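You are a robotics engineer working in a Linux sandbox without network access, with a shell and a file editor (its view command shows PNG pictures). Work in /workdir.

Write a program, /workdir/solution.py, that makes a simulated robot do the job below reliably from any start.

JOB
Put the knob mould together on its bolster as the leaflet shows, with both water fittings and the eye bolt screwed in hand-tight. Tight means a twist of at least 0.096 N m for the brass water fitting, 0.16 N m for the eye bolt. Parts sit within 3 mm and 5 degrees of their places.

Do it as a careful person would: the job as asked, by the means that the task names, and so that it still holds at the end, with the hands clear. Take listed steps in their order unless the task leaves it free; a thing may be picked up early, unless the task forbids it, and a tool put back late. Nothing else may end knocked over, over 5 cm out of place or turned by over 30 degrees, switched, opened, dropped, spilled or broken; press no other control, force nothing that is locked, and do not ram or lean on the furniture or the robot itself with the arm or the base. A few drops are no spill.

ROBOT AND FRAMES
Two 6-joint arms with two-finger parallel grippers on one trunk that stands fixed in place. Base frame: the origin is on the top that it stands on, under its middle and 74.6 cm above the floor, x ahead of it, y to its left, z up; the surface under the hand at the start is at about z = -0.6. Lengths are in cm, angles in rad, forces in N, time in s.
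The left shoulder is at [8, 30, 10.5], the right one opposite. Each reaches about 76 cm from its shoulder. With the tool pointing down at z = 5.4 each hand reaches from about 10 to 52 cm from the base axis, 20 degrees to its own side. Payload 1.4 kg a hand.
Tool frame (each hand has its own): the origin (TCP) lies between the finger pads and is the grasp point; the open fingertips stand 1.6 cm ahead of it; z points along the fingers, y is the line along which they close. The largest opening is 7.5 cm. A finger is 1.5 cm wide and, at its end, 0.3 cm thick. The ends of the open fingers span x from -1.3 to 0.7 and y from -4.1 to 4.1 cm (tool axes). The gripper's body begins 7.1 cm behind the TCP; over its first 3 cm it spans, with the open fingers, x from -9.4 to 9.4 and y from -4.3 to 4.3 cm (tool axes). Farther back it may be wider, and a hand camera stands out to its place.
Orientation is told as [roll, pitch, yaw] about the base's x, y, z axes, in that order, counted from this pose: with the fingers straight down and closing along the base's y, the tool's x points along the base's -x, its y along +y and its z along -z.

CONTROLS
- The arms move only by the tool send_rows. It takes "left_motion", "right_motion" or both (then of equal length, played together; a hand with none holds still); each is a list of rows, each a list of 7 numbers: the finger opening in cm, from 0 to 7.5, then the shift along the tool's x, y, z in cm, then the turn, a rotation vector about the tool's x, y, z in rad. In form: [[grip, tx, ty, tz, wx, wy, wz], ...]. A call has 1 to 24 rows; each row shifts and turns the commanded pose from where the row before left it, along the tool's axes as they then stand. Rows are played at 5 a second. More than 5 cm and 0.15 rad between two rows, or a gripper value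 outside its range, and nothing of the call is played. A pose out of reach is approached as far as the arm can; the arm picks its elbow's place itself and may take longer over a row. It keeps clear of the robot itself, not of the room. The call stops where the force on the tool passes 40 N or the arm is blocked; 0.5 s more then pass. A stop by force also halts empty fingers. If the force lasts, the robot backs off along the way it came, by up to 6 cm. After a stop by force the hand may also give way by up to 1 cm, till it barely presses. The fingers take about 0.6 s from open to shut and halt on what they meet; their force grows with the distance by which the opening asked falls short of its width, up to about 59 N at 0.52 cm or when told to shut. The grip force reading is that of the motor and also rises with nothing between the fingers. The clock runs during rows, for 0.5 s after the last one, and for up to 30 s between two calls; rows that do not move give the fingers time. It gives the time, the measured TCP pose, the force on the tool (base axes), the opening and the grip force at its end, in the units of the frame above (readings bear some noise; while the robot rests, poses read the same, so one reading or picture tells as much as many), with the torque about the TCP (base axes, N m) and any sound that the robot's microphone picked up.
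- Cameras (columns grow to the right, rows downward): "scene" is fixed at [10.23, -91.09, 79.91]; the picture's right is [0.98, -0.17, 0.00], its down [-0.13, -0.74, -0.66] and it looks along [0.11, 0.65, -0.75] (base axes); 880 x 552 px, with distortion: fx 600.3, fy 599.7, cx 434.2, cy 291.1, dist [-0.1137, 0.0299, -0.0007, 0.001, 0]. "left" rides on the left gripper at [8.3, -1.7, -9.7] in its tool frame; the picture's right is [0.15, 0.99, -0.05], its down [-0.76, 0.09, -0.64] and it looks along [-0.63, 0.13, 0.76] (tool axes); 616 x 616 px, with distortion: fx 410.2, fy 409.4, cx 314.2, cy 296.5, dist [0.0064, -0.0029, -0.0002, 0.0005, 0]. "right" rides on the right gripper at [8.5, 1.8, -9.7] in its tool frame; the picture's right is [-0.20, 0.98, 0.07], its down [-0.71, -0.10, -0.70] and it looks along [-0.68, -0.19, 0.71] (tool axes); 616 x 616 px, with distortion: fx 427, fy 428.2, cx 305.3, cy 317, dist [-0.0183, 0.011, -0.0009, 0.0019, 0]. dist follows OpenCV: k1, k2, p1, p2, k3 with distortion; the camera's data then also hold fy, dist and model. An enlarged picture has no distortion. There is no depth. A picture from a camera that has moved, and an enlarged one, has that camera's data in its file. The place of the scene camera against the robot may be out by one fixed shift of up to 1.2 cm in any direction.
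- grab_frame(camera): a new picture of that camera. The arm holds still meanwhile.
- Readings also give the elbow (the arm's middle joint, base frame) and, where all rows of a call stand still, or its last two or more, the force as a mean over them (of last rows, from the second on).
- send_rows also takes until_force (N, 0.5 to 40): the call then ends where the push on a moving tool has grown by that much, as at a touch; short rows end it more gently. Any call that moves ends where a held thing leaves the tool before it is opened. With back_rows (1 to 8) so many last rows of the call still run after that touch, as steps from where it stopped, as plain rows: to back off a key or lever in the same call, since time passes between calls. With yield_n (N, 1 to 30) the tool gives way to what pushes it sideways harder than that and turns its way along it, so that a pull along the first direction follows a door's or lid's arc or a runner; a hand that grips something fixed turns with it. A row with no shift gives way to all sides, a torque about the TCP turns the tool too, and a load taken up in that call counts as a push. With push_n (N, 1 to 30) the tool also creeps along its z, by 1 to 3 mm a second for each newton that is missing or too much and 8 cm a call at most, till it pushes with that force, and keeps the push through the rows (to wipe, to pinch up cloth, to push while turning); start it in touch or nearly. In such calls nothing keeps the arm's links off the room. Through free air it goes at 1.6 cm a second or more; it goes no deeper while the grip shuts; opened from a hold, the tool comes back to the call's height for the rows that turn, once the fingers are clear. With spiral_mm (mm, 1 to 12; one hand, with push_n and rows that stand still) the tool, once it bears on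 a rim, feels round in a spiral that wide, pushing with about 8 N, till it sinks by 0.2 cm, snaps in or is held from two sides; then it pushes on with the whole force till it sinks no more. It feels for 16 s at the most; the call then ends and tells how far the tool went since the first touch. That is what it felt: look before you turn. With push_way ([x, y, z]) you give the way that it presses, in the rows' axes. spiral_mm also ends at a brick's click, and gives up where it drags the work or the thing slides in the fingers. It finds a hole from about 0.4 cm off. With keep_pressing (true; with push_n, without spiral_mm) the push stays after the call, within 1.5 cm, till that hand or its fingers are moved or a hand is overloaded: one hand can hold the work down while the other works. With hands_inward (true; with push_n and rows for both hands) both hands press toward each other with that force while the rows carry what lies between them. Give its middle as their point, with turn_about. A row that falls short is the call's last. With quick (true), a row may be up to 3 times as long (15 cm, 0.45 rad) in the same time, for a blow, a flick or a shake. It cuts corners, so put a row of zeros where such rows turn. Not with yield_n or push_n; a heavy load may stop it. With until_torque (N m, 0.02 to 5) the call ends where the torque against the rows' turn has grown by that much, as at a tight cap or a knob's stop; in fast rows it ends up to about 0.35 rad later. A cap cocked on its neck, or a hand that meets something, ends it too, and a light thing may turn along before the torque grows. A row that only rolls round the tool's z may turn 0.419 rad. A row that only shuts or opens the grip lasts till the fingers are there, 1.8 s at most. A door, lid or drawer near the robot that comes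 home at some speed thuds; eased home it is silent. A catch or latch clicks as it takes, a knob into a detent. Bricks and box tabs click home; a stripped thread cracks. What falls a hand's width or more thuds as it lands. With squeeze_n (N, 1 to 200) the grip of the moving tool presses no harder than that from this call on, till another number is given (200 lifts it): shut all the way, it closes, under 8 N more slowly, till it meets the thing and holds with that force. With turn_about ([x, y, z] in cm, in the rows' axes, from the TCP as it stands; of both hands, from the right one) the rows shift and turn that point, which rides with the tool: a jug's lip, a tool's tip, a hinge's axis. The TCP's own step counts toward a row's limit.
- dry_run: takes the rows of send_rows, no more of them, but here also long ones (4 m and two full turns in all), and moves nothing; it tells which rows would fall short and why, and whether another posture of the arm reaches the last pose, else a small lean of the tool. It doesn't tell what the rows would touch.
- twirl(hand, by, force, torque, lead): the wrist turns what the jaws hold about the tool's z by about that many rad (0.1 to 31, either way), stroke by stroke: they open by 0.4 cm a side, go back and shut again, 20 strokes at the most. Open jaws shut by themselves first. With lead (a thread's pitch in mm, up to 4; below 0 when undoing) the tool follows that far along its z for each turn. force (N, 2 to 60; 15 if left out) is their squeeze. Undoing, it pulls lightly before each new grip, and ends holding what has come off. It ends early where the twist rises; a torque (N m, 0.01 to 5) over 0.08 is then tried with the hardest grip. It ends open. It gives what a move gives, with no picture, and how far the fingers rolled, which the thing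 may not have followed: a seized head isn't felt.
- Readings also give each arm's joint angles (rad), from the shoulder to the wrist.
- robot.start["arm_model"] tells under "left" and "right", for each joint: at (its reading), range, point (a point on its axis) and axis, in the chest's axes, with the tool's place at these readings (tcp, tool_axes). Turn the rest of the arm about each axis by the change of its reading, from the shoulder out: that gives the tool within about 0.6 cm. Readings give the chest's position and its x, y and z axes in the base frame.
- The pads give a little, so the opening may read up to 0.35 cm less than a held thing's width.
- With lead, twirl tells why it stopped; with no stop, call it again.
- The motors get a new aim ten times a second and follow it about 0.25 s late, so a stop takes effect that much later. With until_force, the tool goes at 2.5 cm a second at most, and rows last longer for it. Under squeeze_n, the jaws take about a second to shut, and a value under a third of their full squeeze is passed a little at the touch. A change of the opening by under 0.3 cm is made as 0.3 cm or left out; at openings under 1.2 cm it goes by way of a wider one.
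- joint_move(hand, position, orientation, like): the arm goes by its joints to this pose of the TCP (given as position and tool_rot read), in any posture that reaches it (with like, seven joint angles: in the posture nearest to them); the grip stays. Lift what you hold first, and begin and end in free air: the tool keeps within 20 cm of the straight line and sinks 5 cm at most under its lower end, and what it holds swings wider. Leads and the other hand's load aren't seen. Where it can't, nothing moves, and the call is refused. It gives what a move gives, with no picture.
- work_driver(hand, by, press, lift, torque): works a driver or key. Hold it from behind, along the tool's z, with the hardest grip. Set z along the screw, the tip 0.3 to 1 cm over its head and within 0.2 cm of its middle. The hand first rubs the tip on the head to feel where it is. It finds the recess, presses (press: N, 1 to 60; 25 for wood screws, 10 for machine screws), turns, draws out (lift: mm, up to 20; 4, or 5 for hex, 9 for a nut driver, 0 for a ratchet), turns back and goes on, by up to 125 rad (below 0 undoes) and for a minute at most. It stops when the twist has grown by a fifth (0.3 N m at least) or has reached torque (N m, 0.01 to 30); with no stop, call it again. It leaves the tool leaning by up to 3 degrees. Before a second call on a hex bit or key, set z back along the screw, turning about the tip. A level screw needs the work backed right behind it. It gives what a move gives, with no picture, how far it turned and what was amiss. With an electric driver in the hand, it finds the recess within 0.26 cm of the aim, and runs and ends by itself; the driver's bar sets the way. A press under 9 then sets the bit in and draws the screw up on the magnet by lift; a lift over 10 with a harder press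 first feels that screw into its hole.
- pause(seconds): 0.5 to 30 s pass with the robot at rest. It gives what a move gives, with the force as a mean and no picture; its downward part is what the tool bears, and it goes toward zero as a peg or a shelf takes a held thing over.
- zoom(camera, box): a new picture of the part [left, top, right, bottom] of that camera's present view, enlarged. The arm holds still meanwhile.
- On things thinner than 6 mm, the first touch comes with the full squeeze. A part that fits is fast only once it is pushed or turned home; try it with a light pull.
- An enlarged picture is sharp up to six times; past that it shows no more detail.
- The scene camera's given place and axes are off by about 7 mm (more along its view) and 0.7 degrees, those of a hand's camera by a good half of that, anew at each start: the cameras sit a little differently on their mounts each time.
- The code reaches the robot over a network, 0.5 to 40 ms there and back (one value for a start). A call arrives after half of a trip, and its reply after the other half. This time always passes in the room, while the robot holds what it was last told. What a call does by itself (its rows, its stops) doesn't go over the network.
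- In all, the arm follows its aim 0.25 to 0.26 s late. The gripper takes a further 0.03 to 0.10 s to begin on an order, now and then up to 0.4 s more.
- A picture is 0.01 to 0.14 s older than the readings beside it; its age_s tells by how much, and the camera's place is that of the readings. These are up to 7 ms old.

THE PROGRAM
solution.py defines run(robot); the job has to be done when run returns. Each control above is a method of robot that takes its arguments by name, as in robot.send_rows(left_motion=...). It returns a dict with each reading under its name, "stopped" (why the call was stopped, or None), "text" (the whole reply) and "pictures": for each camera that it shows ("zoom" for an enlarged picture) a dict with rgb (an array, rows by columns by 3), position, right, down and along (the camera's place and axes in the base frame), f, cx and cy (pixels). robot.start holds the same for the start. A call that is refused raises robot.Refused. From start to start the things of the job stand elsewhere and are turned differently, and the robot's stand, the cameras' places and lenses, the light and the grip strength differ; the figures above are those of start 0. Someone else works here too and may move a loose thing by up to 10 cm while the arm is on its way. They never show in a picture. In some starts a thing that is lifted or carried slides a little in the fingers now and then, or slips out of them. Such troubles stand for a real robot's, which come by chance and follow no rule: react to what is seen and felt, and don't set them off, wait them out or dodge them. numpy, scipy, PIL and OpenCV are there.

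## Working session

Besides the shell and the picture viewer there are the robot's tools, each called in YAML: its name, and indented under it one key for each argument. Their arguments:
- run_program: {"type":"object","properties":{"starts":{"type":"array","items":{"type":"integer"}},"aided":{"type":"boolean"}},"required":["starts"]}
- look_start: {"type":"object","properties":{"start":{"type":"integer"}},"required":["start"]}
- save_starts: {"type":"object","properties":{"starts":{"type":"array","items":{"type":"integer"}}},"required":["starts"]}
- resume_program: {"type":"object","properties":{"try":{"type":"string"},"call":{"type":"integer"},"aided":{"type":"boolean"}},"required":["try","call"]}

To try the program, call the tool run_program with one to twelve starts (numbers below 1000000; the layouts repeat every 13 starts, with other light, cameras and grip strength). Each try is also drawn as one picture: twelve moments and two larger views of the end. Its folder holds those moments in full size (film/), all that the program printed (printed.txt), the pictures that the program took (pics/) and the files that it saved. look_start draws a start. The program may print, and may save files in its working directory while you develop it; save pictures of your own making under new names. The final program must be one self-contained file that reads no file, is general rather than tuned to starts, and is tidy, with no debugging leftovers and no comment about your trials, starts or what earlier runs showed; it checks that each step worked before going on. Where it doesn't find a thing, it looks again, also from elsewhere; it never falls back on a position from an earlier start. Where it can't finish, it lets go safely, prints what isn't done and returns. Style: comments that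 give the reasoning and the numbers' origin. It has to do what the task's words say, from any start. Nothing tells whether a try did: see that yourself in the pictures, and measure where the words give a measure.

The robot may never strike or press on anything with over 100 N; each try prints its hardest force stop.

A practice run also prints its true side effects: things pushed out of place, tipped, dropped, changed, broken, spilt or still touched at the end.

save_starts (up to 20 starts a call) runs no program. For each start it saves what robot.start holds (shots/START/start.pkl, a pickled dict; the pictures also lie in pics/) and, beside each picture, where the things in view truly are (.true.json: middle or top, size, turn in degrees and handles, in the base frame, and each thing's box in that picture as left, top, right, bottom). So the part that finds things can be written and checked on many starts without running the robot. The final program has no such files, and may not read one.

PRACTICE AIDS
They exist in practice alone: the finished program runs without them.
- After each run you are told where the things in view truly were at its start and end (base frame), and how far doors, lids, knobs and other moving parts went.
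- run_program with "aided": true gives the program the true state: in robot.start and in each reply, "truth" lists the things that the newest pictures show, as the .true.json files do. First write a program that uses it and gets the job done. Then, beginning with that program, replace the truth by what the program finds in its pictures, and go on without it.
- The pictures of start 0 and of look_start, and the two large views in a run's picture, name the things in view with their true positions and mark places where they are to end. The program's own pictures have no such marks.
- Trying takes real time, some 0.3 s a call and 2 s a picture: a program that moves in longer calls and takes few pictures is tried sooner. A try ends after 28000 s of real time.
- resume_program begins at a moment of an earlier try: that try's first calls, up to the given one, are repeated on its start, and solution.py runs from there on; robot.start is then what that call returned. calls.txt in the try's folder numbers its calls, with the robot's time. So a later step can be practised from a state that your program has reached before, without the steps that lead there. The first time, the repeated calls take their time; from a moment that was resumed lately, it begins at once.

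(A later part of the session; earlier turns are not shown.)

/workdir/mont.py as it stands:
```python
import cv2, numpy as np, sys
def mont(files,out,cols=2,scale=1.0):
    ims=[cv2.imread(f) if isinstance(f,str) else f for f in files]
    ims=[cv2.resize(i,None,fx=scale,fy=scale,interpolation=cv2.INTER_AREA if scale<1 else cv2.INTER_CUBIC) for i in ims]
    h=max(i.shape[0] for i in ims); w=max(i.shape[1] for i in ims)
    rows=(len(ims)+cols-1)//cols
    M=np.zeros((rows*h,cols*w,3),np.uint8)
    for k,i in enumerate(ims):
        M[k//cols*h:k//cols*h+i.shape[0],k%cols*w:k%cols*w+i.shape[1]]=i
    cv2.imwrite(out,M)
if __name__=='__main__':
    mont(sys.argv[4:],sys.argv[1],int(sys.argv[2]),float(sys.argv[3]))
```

```bash
cd /workdir; cat > dev/util.py <<'E'
import pickle, cv2, numpy as np, sys, json, glob
sys.path.insert(0,'/workdir')
from mont import mont
np.set_printoptions(precision=3,suppress=True,linewidth=170)
def load(run):
    L=pickle.load(open(glob.glob(f'/workdir/runs/{run}*/log.pkl')[0],'rb'))
    last=None;P=[]
    for d in L:
        if 'right_position' in d: last=d
        for c,p in d['pictures'].items():
            p['rgb']=cv2.imdecode(p['rgb'],1); p['cam']=c; p['st']=last; p['truth']=d.get('truth'); P.append(p)
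    return L,P
def loadpic(f):
    p=json.load(open(f[:-4]+'.json')); p={k:(np.array(v) if isinstance(v,list) else v) for k,v in p.items()}
    p['rgb']=cv2.imread(f)[:,:,::-1].copy(); return p
E
cd dev; python - <<'E'
from util import *
L,P=load('004')
for d in L:
    if d.get('clock') in (57.5,58.3): print([l for l in d['text'].split('\n') if not l.startswith(('left','chest'))], d.keys())
R=[p for p in P if p['cam']=='right']
print(len(R))
for i,p in enumerate(R): print(i,p['st']['right_position'],p['st']['right_tool_rot'],end='; ')
mont([R[i]['rgb'][:,:,::-1] for i in (1,21,22,28,32,39)],'../v/a.png',3,1)
E
```

```text
['clock: 57.5', 'right_position: [33.78, -22.97, 12.47]', 'right_tool_rot: [-0.002, 0.185, 0.002]', 'right_force: [-0.3, -0.4, -0.3]', 'right_torque: [-0.02, -0.02, 0.0]', 'right_opening: 7.5', 'right_gripper_force: 0.0', 'right_joint angles: [0.199, 0.389, 0.0, 1.408, 1.527, 1.536, 0.192]', 'right_elbow: [17.81, -27.61, 34.87]', 'right hand out of reach, approached as far as the arm can: row 3 (row 3: joint 4 at its end (1 is at the shoulder); short by 1.4 cm and 0.105 rad)', "right joints allow a turn about the tool's z of: [1.92, -2.269]"] dict_keys(['stopped', 'text', 'clock', 'left_position', 'left_tool_rot', 'left_force', 'left_torque', 'left_opening', 'left_gripper_force', 'left_joint angles', 'left_elbow', 'right_position', 'right_tool_rot', 'right_force', 'right_torque', 'right_opening', 'right_gripper_force', 'right_joint angles', 'right_elbow', 'right hand out of reach, approached as far as the arm can', "right joints allow a turn about the tool's z of", 'chest position', 'chest axes', 'truth', 'pictures', 'tag', 'cmd'])
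['clock: 58.3', 'right_position: [33.78, -22.97, 12.47]', 'right_tool_rot: [-0.002, 0.185, 0.002]', 'right_force: [-1.1, 0.0, -0.8]', 'right_torque: [-0.01, -0.01, 0.03]', 'right_opening: 7.5', 'right_gripper_force: 0.1', 'right_joint angles: [0.199, 0.389, 0.0, 1.408, 1.527, 1.538, 0.192]', 'right_elbow: [17.81, -27.61, 34.87]', 'right hand out of reach, approached as far as the arm can: row 1 (row 1: joint 4 at its end (1 is at the shoulder); short by 2.1 cm and 0.07 rad)', "right joints allow a turn about the tool's z of: [1.92, -2.269]"] dict_keys(['stopped', 'text', 'clock', 'left_position', 'left_tool_rot', 'left_force', 'left_torque', 'left_opening', 'left_gripper_force', 'left_joint angles', 'left_elbow', 'right_position', 'right_tool_rot', 'right_force', 'right_torque', 'right_opening', 'right_gripper_force', 'right_joint angles', 'right_elbow', 'right hand out of reach, approached as far as the arm can', "right joints allow a turn about the tool's z of", 'chest position', 'chest axes', 'truth', 'pictures', 'tag', 'cmd'])
55
0 [18.83, -62.85, 12.13] [-0.017, 0.005, -0.004]; 1 [33.72, -22.97, 13.98] [0.01, 0.005, 0.002]; 2 [33.7, -22.96, 13.99] [0.01, 0.005, 0.002]; 3 [34.28, -22.81, 14.02] [0.012, 0.0, 0.002]; 4 [34.7, -22.79, 14.02] [0.012, 0.0, 0.0]; 5 [35.04, -22.71, 14.11] [0.01, 0.002, 0.002]; 6 [34.87, -22.81, 13.96] [0.01, 0.007, 0.0]; 7 [34.39, -22.82, 13.94] [0.01, 0.009, 0.002]; 8 [34.01, -22.88, 13.96] [0.01, 0.009, 0.002]; 9 [33.91, -22.52, 13.93] [0.01, 0.01, 0.002]; 10 [33.84, -22.12, 13.95] [0.009, 0.01, 0.003]; 11 [33.8, -21.73, 14.01] [0.01, 0.009, 0.003]; 12 [33.86, -21.95, 14.02] [0.011, 0.007, 0.002]; 13 [33.94, -22.32, 14.01] [0.009, 0.007, 0.002]; 14 [33.9, -22.73, 13.97] [0.009, 0.01, 0.0]; 15 [33.94, -22.71, 14.26] [0.008, 0.007, 0.002];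 16 [33.91, -22.75, 14.63] [0.008, 0.007, 0.002]; 17 [33.96, -22.73, 15.04] [0.011, 0.003, 0.002]; 18 [33.88, -22.76, 14.83] [0.009, 0.007, 0.0]; 19 [33.9, -22.76, 14.43] [0.009, 0.007, 0.002]; 20 [33.9, -22.77, 13.98] [0.009, 0.009, 0.002]; 21 [33.98, -22.78, 8.44] [0.012, -0.003, 0.001]; 22 [29.98, -22.97, 8.08] [0.009, 0.009, 0.003]; 23 [29.72, -18.06, 8.03] [0.01, 0.007, 0.002]; 24 [30.03, -27.84, 7.96] [0.004, 0.007, 0.002]; 25 [37.98, -22.95, 8.0] [0.009, -0.005, 0.002]; 26 [34.15, -22.96, 9.91] [0.0, -0.004, 0.496]; 27 [34.01, -23.12, 9.93] [0.007, 0.005, 0.993]; 28 [33.95, -23.11, 9.95] [0.005, 0.0, 1.592]; 29 [33.93, -22.89, 10.06] [0.0, -0.003, 0.51]; 30 [33.94, -22.98, 9.93] [-0.003, 0.003, -0.491]; 31 [33.98, -22.93, 9.96] [-0.006, 0.002, -0.993]; 32 [34.03, -22.97, 10.05] [-0.003, 0.0, -1.496]; 33 [33.95, -23.07, 10.05] [0.002, -0.005, -0.006]; 34 [33.78, -22.97, 12.47] [-0.002, 0.185, 0.002]; 35 [33.78, -22.97, 12.47] [-0.002, 0.185, 0.002]; 36 [33.87, -22.98, 6.08] [0.295, -0.3, -0.004]; 37 [33.68, -23.07, 6.22] [-0.292, -0.313, 0.002]; 38 [31.94, -23.09, 11.55] [-0.002, -0.304, 0.002]; 39 [24.91, -23.07, 7.58] [0.005, -0.302, 0.004]; 40 [23.18, -22.96, 1.41] [0.009, -0.312, 0.001]; 41 [24.02, -16.43, 3.16] [-0.162, -0.183, 0.05]; 42 [23.13, -12.24, 2.63] [-0.143, -0.26, -0.421]; 43 [24.2, -12.28, 2.75] [-0.223, -0.229, -0.103]; 44 [26.75, -12.38, 3.38] [-0.268, 0.026, 0.039]; 45 [27.77, -14.49, 4.85] [-0.002, -0.089, 0.014]; 46 [31.61, -18.54, 4.95] [0.066, -0.045, 0.005]; 47 [30.64, -19.11, 5.37] [-0.107, -0.166, 0.815]; 48 [18.92, -18.83, 3.5] [-0.124, -0.021, 1.234]; 49 [18.35, -18.83, 2.82] [-0.119, -0.016, 1.27]; 50 [18.34, -18.83, 2.81] [-0.117, -0.016, 1.27]; 51 [18.25, -18.86, 2.79] [-0.116, -0.014, 1.272]; 52 [18.25, -18.86, 2.77] [-0.114, -0.016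, 1.269]; 53 [18.22, -18.83, 2.77] [-0.113, -0.014, 1.272]; 54 [18.21, -18.78, 2.77] [-0.113, -0.016, 1.272]; 
```

View /workdir/v/a.png

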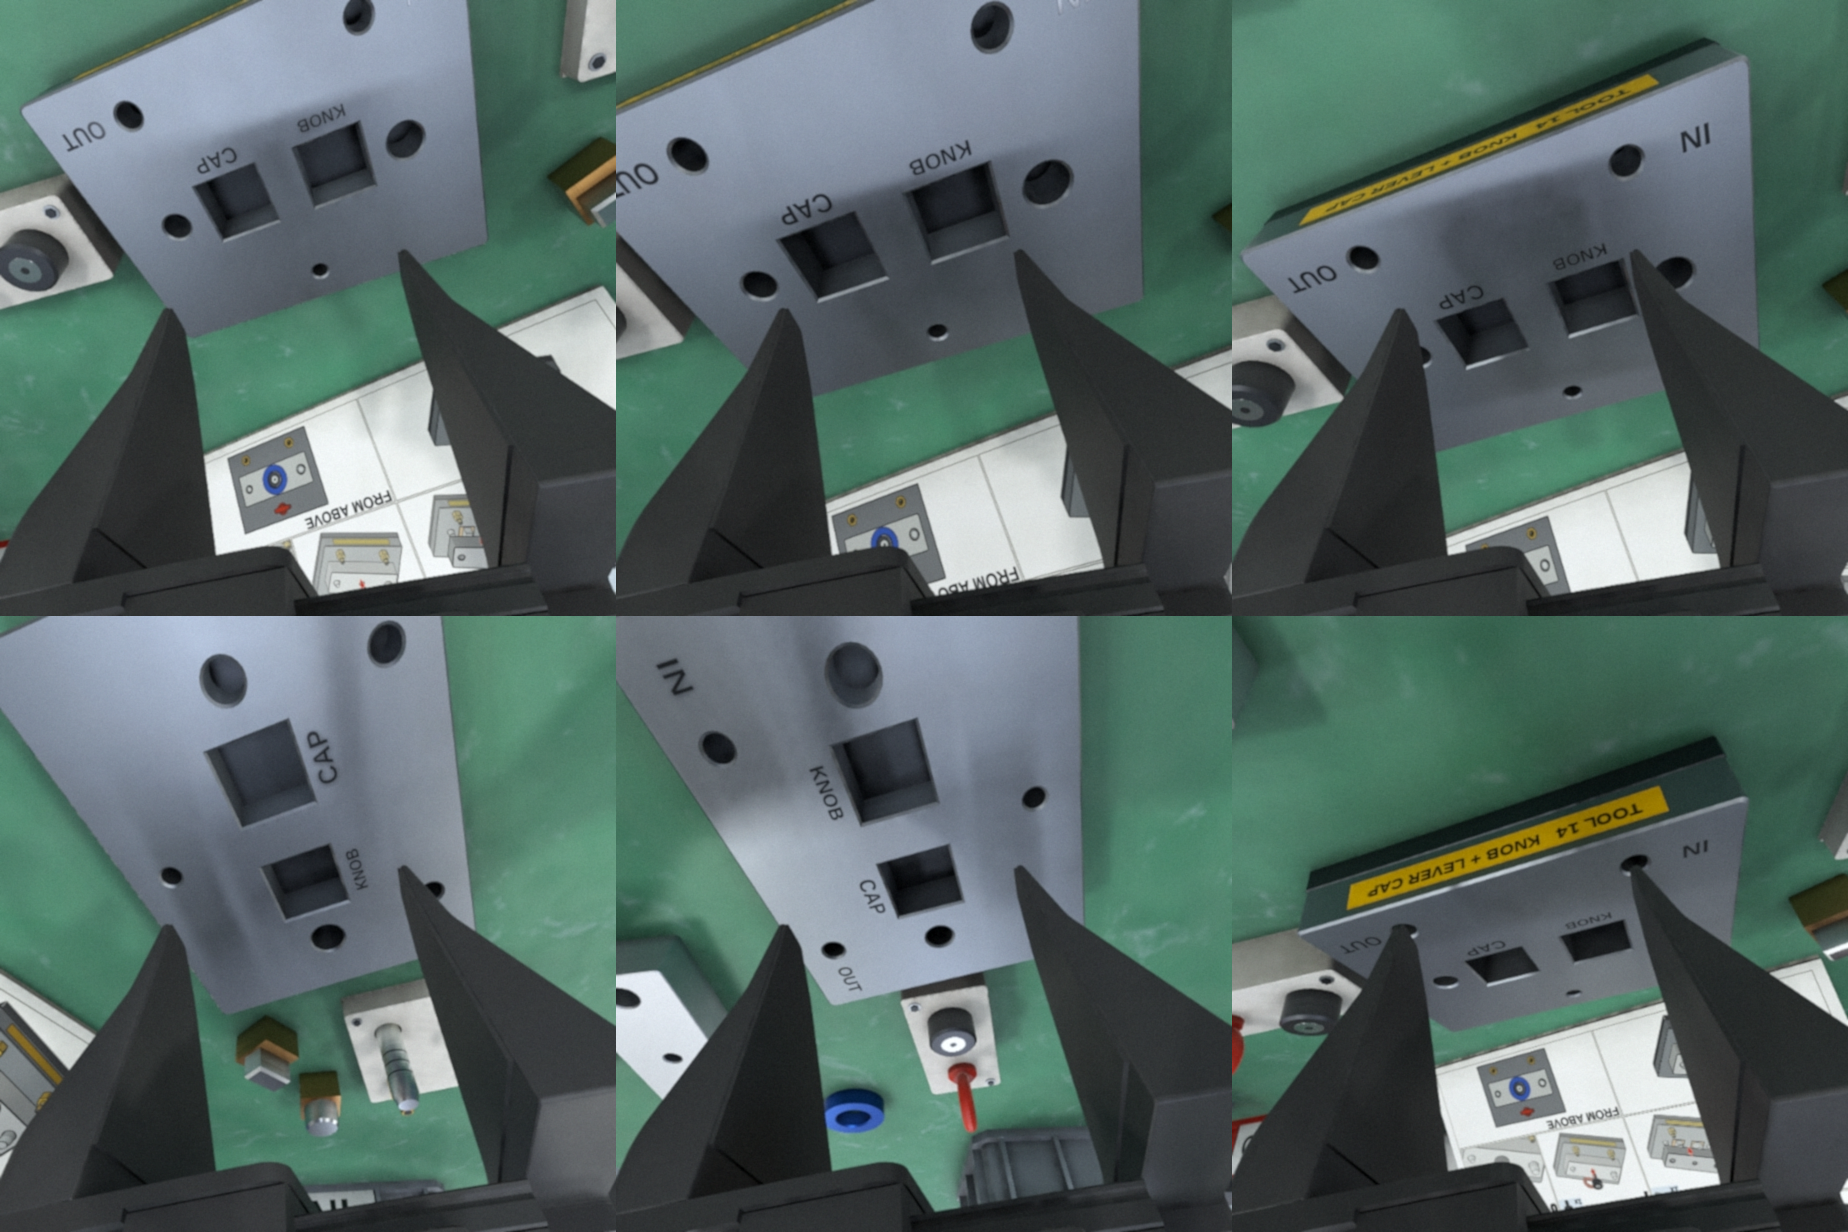

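```bash
cd /workdir/dev; python - <<'E'
from util import *
p=loadpic('../runs/003_start9/pics/006_zoom.png')
# corners by line intersections, clicked: bolster x -> toward OUT, y -> away from the robot
src=np.float32([[1353-880,462],[1627-880,153],[1294-880,47],[984-880,326]])
K=np.array([[p['f'],0,p['cx']],[0,p['f'],p['cy']],[0,0,1]])
obj=np.float32([[-9,-7,0],[9,-7,0],[9,7,0],[-9,7,0]])
ok,rv,tv=cv2.solvePnP(obj*1.054,src,K,None)
print(cv2.projectPoints(obj*1.054,rv,tv,K,None)[0].reshape(-1,2)-src)
Rc=np.array([p['right'],p['down'],p['along']]).T
print(p['position']+Rc@tv.ravel(), Rc@cv2.Rodrigues(rv)[0])
S=70
dst=np.float32([[(x+10)*S,(8-y)*S] for x,y,_ in obj])
im=cv2.warpPerspective(p['rgb'],cv2.getPerspectiveTransform(src,dst),(20*S,16*S),flags=cv2.INTER_CUBIC)
im=np.clip(im*1.6,0,255).astype(np.uint8)
for x in range(21):
  for y in range(17): cv2.circle(im,(x*S,y*S),2,(255,0,0) if (x==10 or y==8) else (255,255,0),-1)
cv2.imwrite('../v/a.png',im[:,:,::-1])
E
```

```text
[[-1.122 -0.035]
 [ 1.574  0.117]
 [-1.755  0.013]
 [ 1.277 -0.083]]
[ 34.674 -21.897   2.672] [[ 0.186  0.983 -0.004]
 [-0.983  0.186 -0.012]
 [-0.011  0.006  1.   ]]
```

View /workdir/v/a.png

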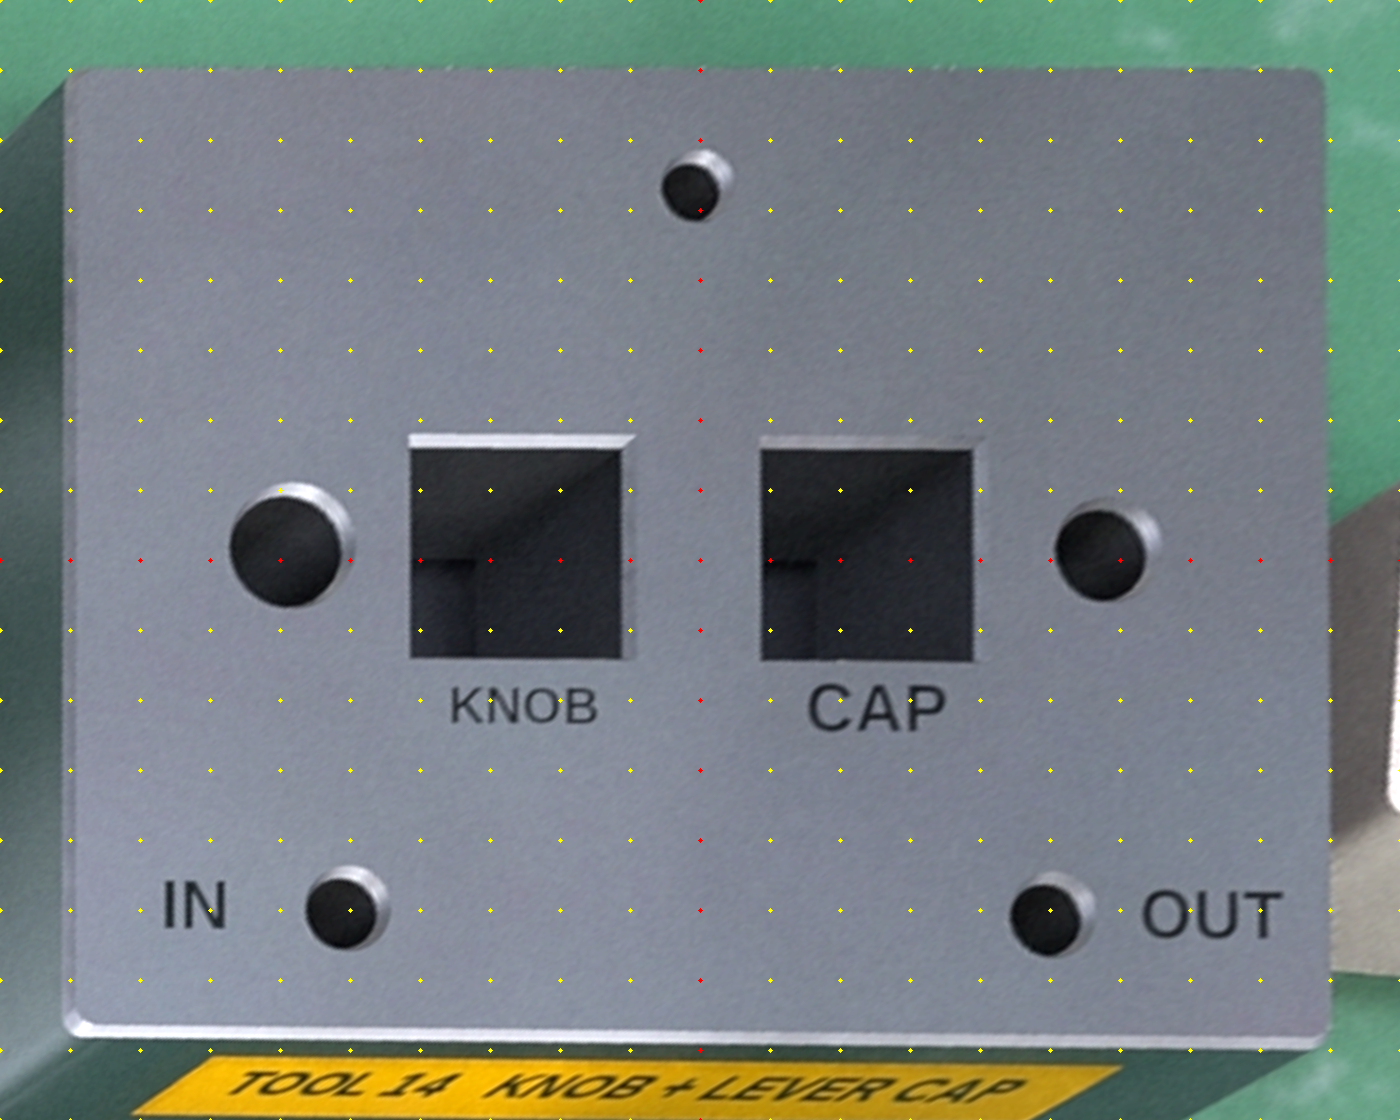

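```bash
cd /workdir/dev; cat > geo0.py <<'E'
import numpy as np, cv2
from scipy.spatial.transform import Rotation as Rot
from scipy.optimize import least_squares
R0=np.diag([-1.,1,-1])
def rot(v): return cv2.Rodrigues(np.asarray(v,float))[0]
def rvec(R): return Rot.from_matrix(R[:3,:3]).as_rotvec()
def pose(p=(0,0,0),R=None):
    T=np.eye(4); T[:3,3]=p
    if R is not None: T[:3,:3]=R
    return T
def inv(T): return pose(-T[:3,:3].T@T[:3,3],T[:3,:3].T)
def app(T,X): return np.asarray(X,float)@T[:3,:3].T+T[:3,3]
def tw(v): return pose(v[:3],rot(v[3:6]))
def untw(T): return np.r_[T[:3,3],rvec(T)]
def tool(st,h='right'): return pose(st[h+'_position'],Rot.from_euler('xyz',st[h+'_tool_rot']).as_matrix()@R0)
def campose(p): return pose(p['position'],Rot.from_matrix(np.array([p['right'],p['down'],p['along']]).T).as_matrix())
def proj(p,X):
    z=np.maximum(X[...,2],.1); x=X[...,0]/z; y=X[...,1]/z
    if 'dist' in p:
        k1,k2,p1,p2,k3=p['dist']; r=np.minimum(x*x+y*y,2); k=1+r*(k1+r*(k2+r*k3))
        x,y=x*k+2*p1*x*y+p2*(r+2*x*x),y*k+p1*(r+2*y*y)+2*p2*x*y
    return np.stack([p['f']*x+p['cx'],p.get('fy',p['f'])*y+p['cy']],-1)
def line(a,b,step=.25):
    a=np.array(a,float);b=np.array(b,float);L=np.linalg.norm(b-a);n=max(1,int(L/step)); t=(np.arange(n)+.5)/n
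    return np.c_[a+t[:,None]*(b-a),np.tile((b-a)/L,(n,1))]
def circle(c,r,n=24):
    a=np.arange(n)*2*np.pi/n
    return np.c_[c[0]+r*np.cos(a),c[1]+r*np.sin(a),a*0+c[2],-np.sin(a),np.cos(a),a*0]
def rect(c,hx,hy,cut=.15,step=.25):
    x,y,z=c
    return np.vstack([line((x-hx+cut,y+s*hy,z),(x+hx-cut,y+s*hy,z),step) for s in(-1,1)]+[line((x+s*hx,y-hy+cut,z),(x+s*hx,y+hy-cut,z),step) for s in(-1,1)])
G0=dict(hx=9,hy=7,c0=.1,px=2.5,py=0,pm=1.61,pc=.08,gx=5.8,r1=.9,r2=.75,gc=.08,fx=5,fy=-5.2,fr=.6,ey=5.2,er=.5,fc=.08)
def bolster(g):
    E=[rect((0,0,0),g['hx']-g['c0'],g['hy']-g['c0'],.4,.4),rect((0,0,-g['c0']),g['hx'],g['hy'],.4,.4)]
    for s in(-1,1): E+=[rect((s*g['px'],g['py'],0),g['pm'],g['pm']),rect((s*g['px'],g['py'],-g['pc']),g['pm']-g['pc'],g['pm']-g['pc'],.1)]
    for x,y,r,c in [(-g['gx'],g['py'],g['r1'],g['gc']),(g['gx'],g['py'],g['r2'],g['gc']),(-g['fx'],g['fy'],g['fr'],g['fc']),(g['fx'],g['fy'],g['fr'],g['fc']),(0,g['ey'],g['er'],g['fc'])]:
        E+=[circle((x,y,0),r),circle((x,y,-c),r-c)]
    return np.vstack(E)
def match(img,uv,n,reach,thr=3):
    t=np.arange(-np.ceil(reach)-1.5,np.ceil(reach)+1.51,.5); tan=n[:,::-1]*[1,-1]
    prof=0
    for o in(-1.5,0,1.5):
        q=((uv+o*tan)[:,None]+t[None,:,None]*n[:,None]).astype(np.float32)
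        prof=prof+cv2.remap(img,q[...,0],q[...,1],cv2.INTER_CUBIC,borderMode=cv2.BORDER_REPLICATE)/3
    g=np.sqrt(((prof[:,2:]-prof[:,:-2])**2).mean(-1)); t=t[2:-2]
    a,b,c=g[:,:-2],g[:,1:-1],g[:,2:]
    sc=np.where((b>=a)&(b>c)&(b>thr),np.sqrt(b)*np.exp(-(t/reach)**2),0)
    k=sc.argmax(1); i=np.arange(len(k)); a,b,c=a[i,k],b[i,k],c[i,k]
    d=t[k]+.25*(a-c)/np.minimum(a-2*b+c,-1e-6)
    return np.where(sc[i,k]>0,d,0),np.where(sc[i,k]>0,np.minimum(b/15,1),0)
def fit(p,E,T,reaches,mask=None):
    img=cv2.GaussianBlur(p['rgb'].astype(np.float32),(0,0),.6); H,W=img.shape[:2]
    for reach in reaches:
        uv=proj(p,app(T,E[:,:3])); d=proj(p,app(T,E[:,:3]+.01*E[:,3:]))-uv; n=d[:,::-1]*[1,-1]/np.linalg.norm(d,axis=1)[:,None]
        ok=(uv>3).all(1)&(uv<[W-4,H-4]).all(1)
        if mask is not None: ok[ok]=~mask[uv[ok,1].astype(int),uv[ok,0].astype(int)]
        X=E[ok,:3];uv=uv[ok];n=n[ok]
        d,w0=match(img,uv,n,reach); q=uv+d[:,None]*n
        for it in range(4):
            f=lambda v:((proj(p,app(T@tw(v),X))-q)*n).sum(1)
            r=f(np.zeros(6)); J=np.array([(f(e*1e-4)-r)/1e-4 for e in np.eye(6)]).T
            w=w0/(1+(r/(.35*reach))**2)**2
            T=T@tw(-np.linalg.solve(J.T@(J*w[:,None])+np.diag([1,1,1,100,100,100])*reach**2*.1,J.T@(w*r)))
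    return T,dict(idx=np.where(ok)[0],q=q,n=n,w=w,r=r)
def draw(p,X,k=2):
    im=cv2.resize(p['rgb'][:,:,::-1],None,fx=k,fy=k,interpolation=cv2.INTER_CUBIC)
    for u in proj(p,X): 
        if abs(u).max()<5000: cv2.circle(im,tuple(np.round(((u+.5)*k-.5)*8).astype(int).tolist()),8,(0,0,255),-1,cv2.LINE_AA,3)
    return im
E
cat > k1.py <<'E'
from util import *
from geo0 import *
L,P=load('004'); R=[p for p in P if p['cam']=='right']
s=1.054; E=bolster(G0); E[:,:3]*=s
B=pose([34.1,-22.9,3.2],rot([0,0,np.radians(-80.3)]))
rng=np.random.default_rng(0)
mask=np.zeros((616,616),np.uint8)
cv2.fillPoly(mask,[np.array([[168,298],[195,325],[220,540],[290,535],[320,580],[480,560],[395,245],[412,245],[616,400],[616,616],[0,616],[0,510]])],1); mask=mask>0
out=[];D=np.eye(4)
for i in range(1,40):
    p=R[i]; T0=inv(campose(p)@D)@B; best=None
    for k in range(60 if i==1 else 6):
        T,info=fit(p,E,T0@tw(rng.normal(size=6)*[1,1,1,.03,.03,.03]*(k>0)*(.6 if i==1 else .3)),[20,12,8,5,3,2,1.5,1.5,1.5],mask)
        if best is None or info['w'].sum()>best[1]['w'].sum(): best=T,info
    T,info=best; C=B@inv(T); D=inv(campose(p))@C
    Tt=tool(p['st']); M=inv(Tt)@campose(p); Tr=C@inv(M)
    print(i,'%.2f'%info['w'].mean(),len(info['w']),Tt[:3,3],'dp',(Tr[:3,3]-Tt[:3,3]).round(2),'dr',np.degrees(rvec(Tr[:3,:3]@Tt[:3,:3].T)).round(2),np.array(p['st']['right_joint angles'])[[0,1,3,4,5,6]])
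    out.append((p,T,info))
pickle.dump(out,open('k1.pkl','wb'))
mont([draw(out[i][0],app(out[i][1],E[:,:3]),1.5) for i in (20,31)],'../v/a.png',2)
for s in range(20):
    d=pickle.load(open(f'../shots/{s}/start.pkl','rb')); p=d['pictures']['right']; M=inv(tool(d))@campose(p)
    print(s,M[:3,3].round(1),M[:3,2].round(2),M[:3,0].round(2),p['f'],p['cx'],p['cy'],p['dist'][:2])
E
python k1.py
```

```text
1 0.38 632 [ 33.72 -22.97  13.98] dp [ 0.26 -0.58  0.45] dr [-0.12  0.01  3.82] [0.209 0.222 1.522 1.401 1.56  0.208]
2 0.38 633 [ 33.7  -22.96  13.99] dp [ 0.28 -0.52  0.43] dr [-0.11  0.1   3.76] [0.211 0.222 1.522 1.403 1.559 0.208]
3 0.37 607 [ 34.28 -22.81  14.02] dp [ 0.29 -0.46  0.43] dr [-0.18 -0.1   3.83] [0.211 0.241 1.496 1.405 1.559 0.208]
4 0.36 587 [ 34.7  -22.79  14.02] dp [ 0.25 -0.32  0.37] dr [-0.58 -0.28  3.69] [0.208 0.255 1.475 1.408 1.56  0.208]
5 0.37 579 [ 35.04 -22.71  14.11] dp [ 0.19 -0.31  0.37] dr [-0.76 -0.6   3.71] [0.209 0.271 1.454 1.415 1.56  0.208]
6 0.37 582 [ 34.87 -22.81  13.96] dp [ 0.17 -0.25  0.37] dr [-0.7  -0.39  3.84] [0.206 0.269 1.463 1.414 1.56  0.208]
7 0.36 607 [ 34.39 -22.82  13.94] dp [ 0.24 -0.4   0.35] dr [-0.62 -0.1   3.65] [0.209 0.253 1.484 1.412 1.56  0.208]
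8 0.37 619 [ 34.01 -22.88  13.96] dp [ 0.28 -0.43  0.46] dr [-0.1   0.09  3.86] [0.211 0.237 1.503 1.408 1.56  0.209]
9 0.39 626 [ 33.91 -22.52  13.93] dp [ 0.24 -0.4   0.34] dr [-0.74 -0.22  3.68] [0.222 0.237 1.503 1.408 1.559 0.22 ]
10 0.37 632 [ 33.84 -22.12  13.95] dp [ 0.29 -0.53  0.45] dr [-0.07  0.05  3.79] [0.234 0.237 1.503 1.408 1.559 0.23 ]
11 0.36 637 [ 33.8  -21.73  14.01] dp [ 0.32 -0.5   0.46] dr [-0.14  0.23  3.8 ] [0.246 0.237 1.501 1.408 1.559 0.243]
12 0.39 638 [ 33.86 -21.95  14.02] dp [ 0.19 -0.23  0.36] dr [-0.76 -0.25  3.91] [0.239 0.237 1.501 1.408 1.56  0.239]
13 0.38 632 [ 33.94 -22.32  14.01] dp [ 0.23 -0.28  0.43] dr [-0.14  0.04  4.04] [0.229 0.237 1.501 1.408 1.56  0.227]
14 0.37 629 [ 33.9  -22.73  13.97] dp [ 0.28 -0.29  0.43] dr [0.03 0.14 4.01] [0.216 0.236 1.506 1.41  1.56  0.216]
15 0.36 621 [ 33.94 -22.71  14.26] dp [ 0.36 -0.39  0.4 ] dr [-0.12  0.13  3.95] [0.216 0.234 1.494 1.417 1.56  0.215]
16 0.36 625 [ 33.91 -22.75  14.63] dp [ 0.35 -0.36  0.43] dr [-0.12  0.24  4.  ] [0.215 0.234 1.478 1.433 1.56  0.215]
17 0.36 626 [ 33.96 -22.73  15.04] dp [ 0.3  -0.36  0.44] dr [-0.17  0.05  4.04] [0.216 0.234 1.463 1.447 1.56  0.215]
18 0.37 629 [ 33.88 -22.76  14.83] dp [ 0.26 -0.34  0.45] dr [-0.19  0.21  4.05] [0.215 0.234 1.471 1.442 1.56  0.215]
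19 0.37 629 [ 33.9  -22.76  14.43] dp [ 0.24 -0.39  0.44] dr [-0.05  0.13  4.02] [0.215 0.234 1.487 1.426 1.56  0.215]
20 0.37 630 [ 33.9  -22.77  13.98] dp [ 0.29 -0.37  0.48] dr [-0.15  0.22  4.  ] [0.215 0.234 1.506 1.408 1.56  0.213]
21 0.35 597 [ 33.98 -22.78   8.44] dp [ 0.24 -0.27  0.4 ] dr [-0.32 -0.08  3.98] [0.215 0.232 1.728 1.176 1.56  0.215]
22 0.39 569 [ 29.98 -22.97   8.08] dp [ 0.31 -0.39  0.32] dr [-0.75 -0.19  3.72] [0.237 0.099 1.899 1.15  1.56  0.236]
23 0.42 506 [ 29.72 -18.06   8.03] dp [ 0.36 -0.44  0.3 ] dr [-0.97 -0.47  3.65] [0.394 0.145 1.85  1.148 1.559 0.393]
24 0.37 537 [ 30.03 -27.84   7.96] dp [ 0.26 -0.19  0.35] dr [-0.49 -0.11  3.98] [0.073 0.073 1.932 1.143 1.566 0.072]
25 0.34 466 [ 37.98 -22.95   8.  ] dp [ 0.31 -0.41  0.39] dr [-0.51 -0.27  3.74] [0.188 0.382 1.546 1.206 1.564 0.187]
26 0.36 623 [ 34.15 -22.96   9.91] dp [ 0.57 -0.23  0.37] dr [-0.6  -0.2   3.61] [ 0.278  0.234  1.665  1.239  1.571 -0.218]
27 0.39 593 [ 34.01 -23.12   9.93] dp [0.73 0.02 0.41] dr [-0.52  0.05  3.62] [ 0.333  0.202  1.705  1.243  1.569 -0.658]
28 0.41 541 [ 33.95 -23.11   9.95] dp [0.69 0.34 0.39] dr [-0.62  0.36  3.6 ] [ 0.384  0.117  1.801  1.227  1.569 -1.208]
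29 0.37 625 [ 33.93 -22.89  10.06] dp [ 0.52 -0.12  0.39] dr [-0.66 -0.16  3.96] [ 0.283  0.225  1.672  1.243  1.571 -0.225]
30 0.38 606 [ 33.94 -22.98   9.93] dp [-0.08 -0.28  0.31] dr [-1.05 -0.16  4.  ] [0.155 0.199 1.71  1.239 1.571 0.646]
31 0.39 581 [ 33.98 -22.93   9.96] dp [-0.38 -0.17  0.29] dr [-1.08 -0.16  3.98] [0.112 0.138 1.778 1.23  1.571 1.105]
32 0.40 582 [ 34.03 -22.97  10.05] dp [-0.54  0.08  0.33] dr [-1.13  0.41  3.99] [0.093 0.058 1.864 1.223 1.571 1.588]
33 0.38 599 [ 33.95 -23.07  10.05] dp [ 0.28 -0.46  0.39] dr [-0.35 -0.16  3.66] [0.209 0.222 1.674 1.241 1.571 0.215]
34 0.37 655 [ 33.78 -22.97  12.47] dp [ 0.46 -0.31  0.4 ] dr [ 0.37 -0.35  4.08] [0.199 0.389 1.408 1.527 1.536 0.192]
35 0.37 655 [ 33.78 -22.97  12.47] dp [ 0.45 -0.3   0.4 ] dr [ 0.37 -0.34  4.08] [0.199 0.389 1.408 1.527 1.538 0.192]
36 0.37 499 [ 33.87 -22.98   6.08] dp [ 0.13 -0.37  0.07] dr [-1.85 -0.97  3.16] [ 0.08  -0.04   2.145  0.714  1.3    0.082]
37 0.37 540 [ 33.68 -23.07   6.22] dp [ 0.14 -0.31  0.54] dr [-2.18  0.87  3.34] [0.408 0.072 2.014 0.887 1.962 0.419]
38 0.38 617 [ 31.94 -23.09  11.55] dp [ 0.05 -0.3   0.32] dr [-2.05 -0.1   3.6 ] [ 0.269 -0.124  1.969  1.002  1.651  0.255]
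39 0.36 525 [ 24.91 -23.07   7.58] dp [ 0.14 -0.42  0.28] dr [-2.15 -0.24  3.33] [ 0.36  -0.375  2.314  0.918  1.67   0.342]
0 [ 8.6  1.8 -9.6] [-0.68 -0.19  0.71] [-0.2   0.98  0.07] 427.0 305.3 317.0 [-0.018  0.011]
1 [ 8.4  1.6 -9.5] [-0.62 -0.16  0.77] [-0.24  0.97  0.  ] 445.9 318.8 309.6 [0.005 0.013]
2 [ 8.1  1.2 -9.5] [-0.58 -0.09  0.81] [-0.16  0.99 -0.  ] 434.3 318.6 312.8 [0.008 0.001]
3 [ 8.   1.3 -9.5] [-0.68 -0.09  0.73] [-0.09  0.99  0.03] 433.6 305.9 326.5 [-0.004  0.013]
4 [ 8.5  1.6 -9.6] [-0.59 -0.1   0.8 ] [-0.16  0.99  0.01] 410.5 308.3 321.0 [0.009 0.006]
5 [ 8.1  1.9 -9.1] [-0.69 -0.16  0.71] [-0.27  0.96 -0.05] 431.3 319.2 315.7 [ 0.035 -0.015]
6 [ 8.2  1.5 -9.7] [-0.59 -0.11  0.8 ] [-0.21  0.98 -0.03] 441.3 322.6 300.3 [ 0.004 -0.006]
7 [ 8.1  1.7 -9.6] [-0.61 -0.15  0.78] [-0.23  0.97  0.01] 382.8 311.7 305.1 [ 0.042 -0.016]
8 [ 8.1  1.2 -9.5] [-0.64 -0.06  0.77] [-0.21  0.97 -0.09] 452.3 289.5 308.5 [-0.014  0.009]
9 [ 8.5  2.1 -9.5] [-0.62 -0.11  0.78] [-0.24  0.97 -0.06] 429.9 299.8 307.7 [ 0.049 -0.012]
10 [ 7.6  1.8 -9.2] [-0.64 -0.06  0.77] [-0.23  0.97 -0.11] 386.0 310.2 301.0 [-0.01   0.006]
11 [ 8.4  1.1 -9.3] [-0.61 -0.17  0.78] [-0.3   0.95 -0.02] 414.7 297.0 302.6 [0.003 0.016]
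12 [ 8.   1.3 -9.1] [-0.66 -0.07  0.75] [-0.08  1.    0.02] 389.7 308.4 292.2 [ 0.044 -0.017]
13 [ 8.7  1.3 -9.6] [-0.67 -0.08  0.74] [-0.15  0.99 -0.03] 396.4 308.6 315.0 [ 0.005 -0.003]
14 [ 8.4  1.6 -9.5] [-0.62 -0.14  0.77] [-0.21  0.98  0.  ] 416.9 305.8 317.0 [0.024 0.01 ]
15 [ 7.7  1.4 -9.3] [-0.65 -0.14  0.75] [-0.17  0.99  0.04] 397.3 311.0 307.2 [ 0.041 -0.028]
16 [ 8.6  1.1 -9.3] [-0.65 -0.11  0.76] [-0.23  0.97 -0.06] 456.0 309.1 324.9 [-0.001 -0.007]
17 [ 8.4  1.7 -9.3] [-0.59 -0.15  0.79] [-0.23  0.97  0.01] 394.2 298.7 304.9 [-0.01   0.008]
18 [ 8.   1.2 -9.5] [-0.62 -0.13  0.78] [-0.14  0.99  0.05] 392.4 316.7 309.8 [ 0.011 -0.002]
19 [ 8.4  2.2 -9.6] [-0.63 -0.06  0.77] [-0.19  0.98 -0.07] 417.9 300.1 315.2 [-0.024  0.018]
```

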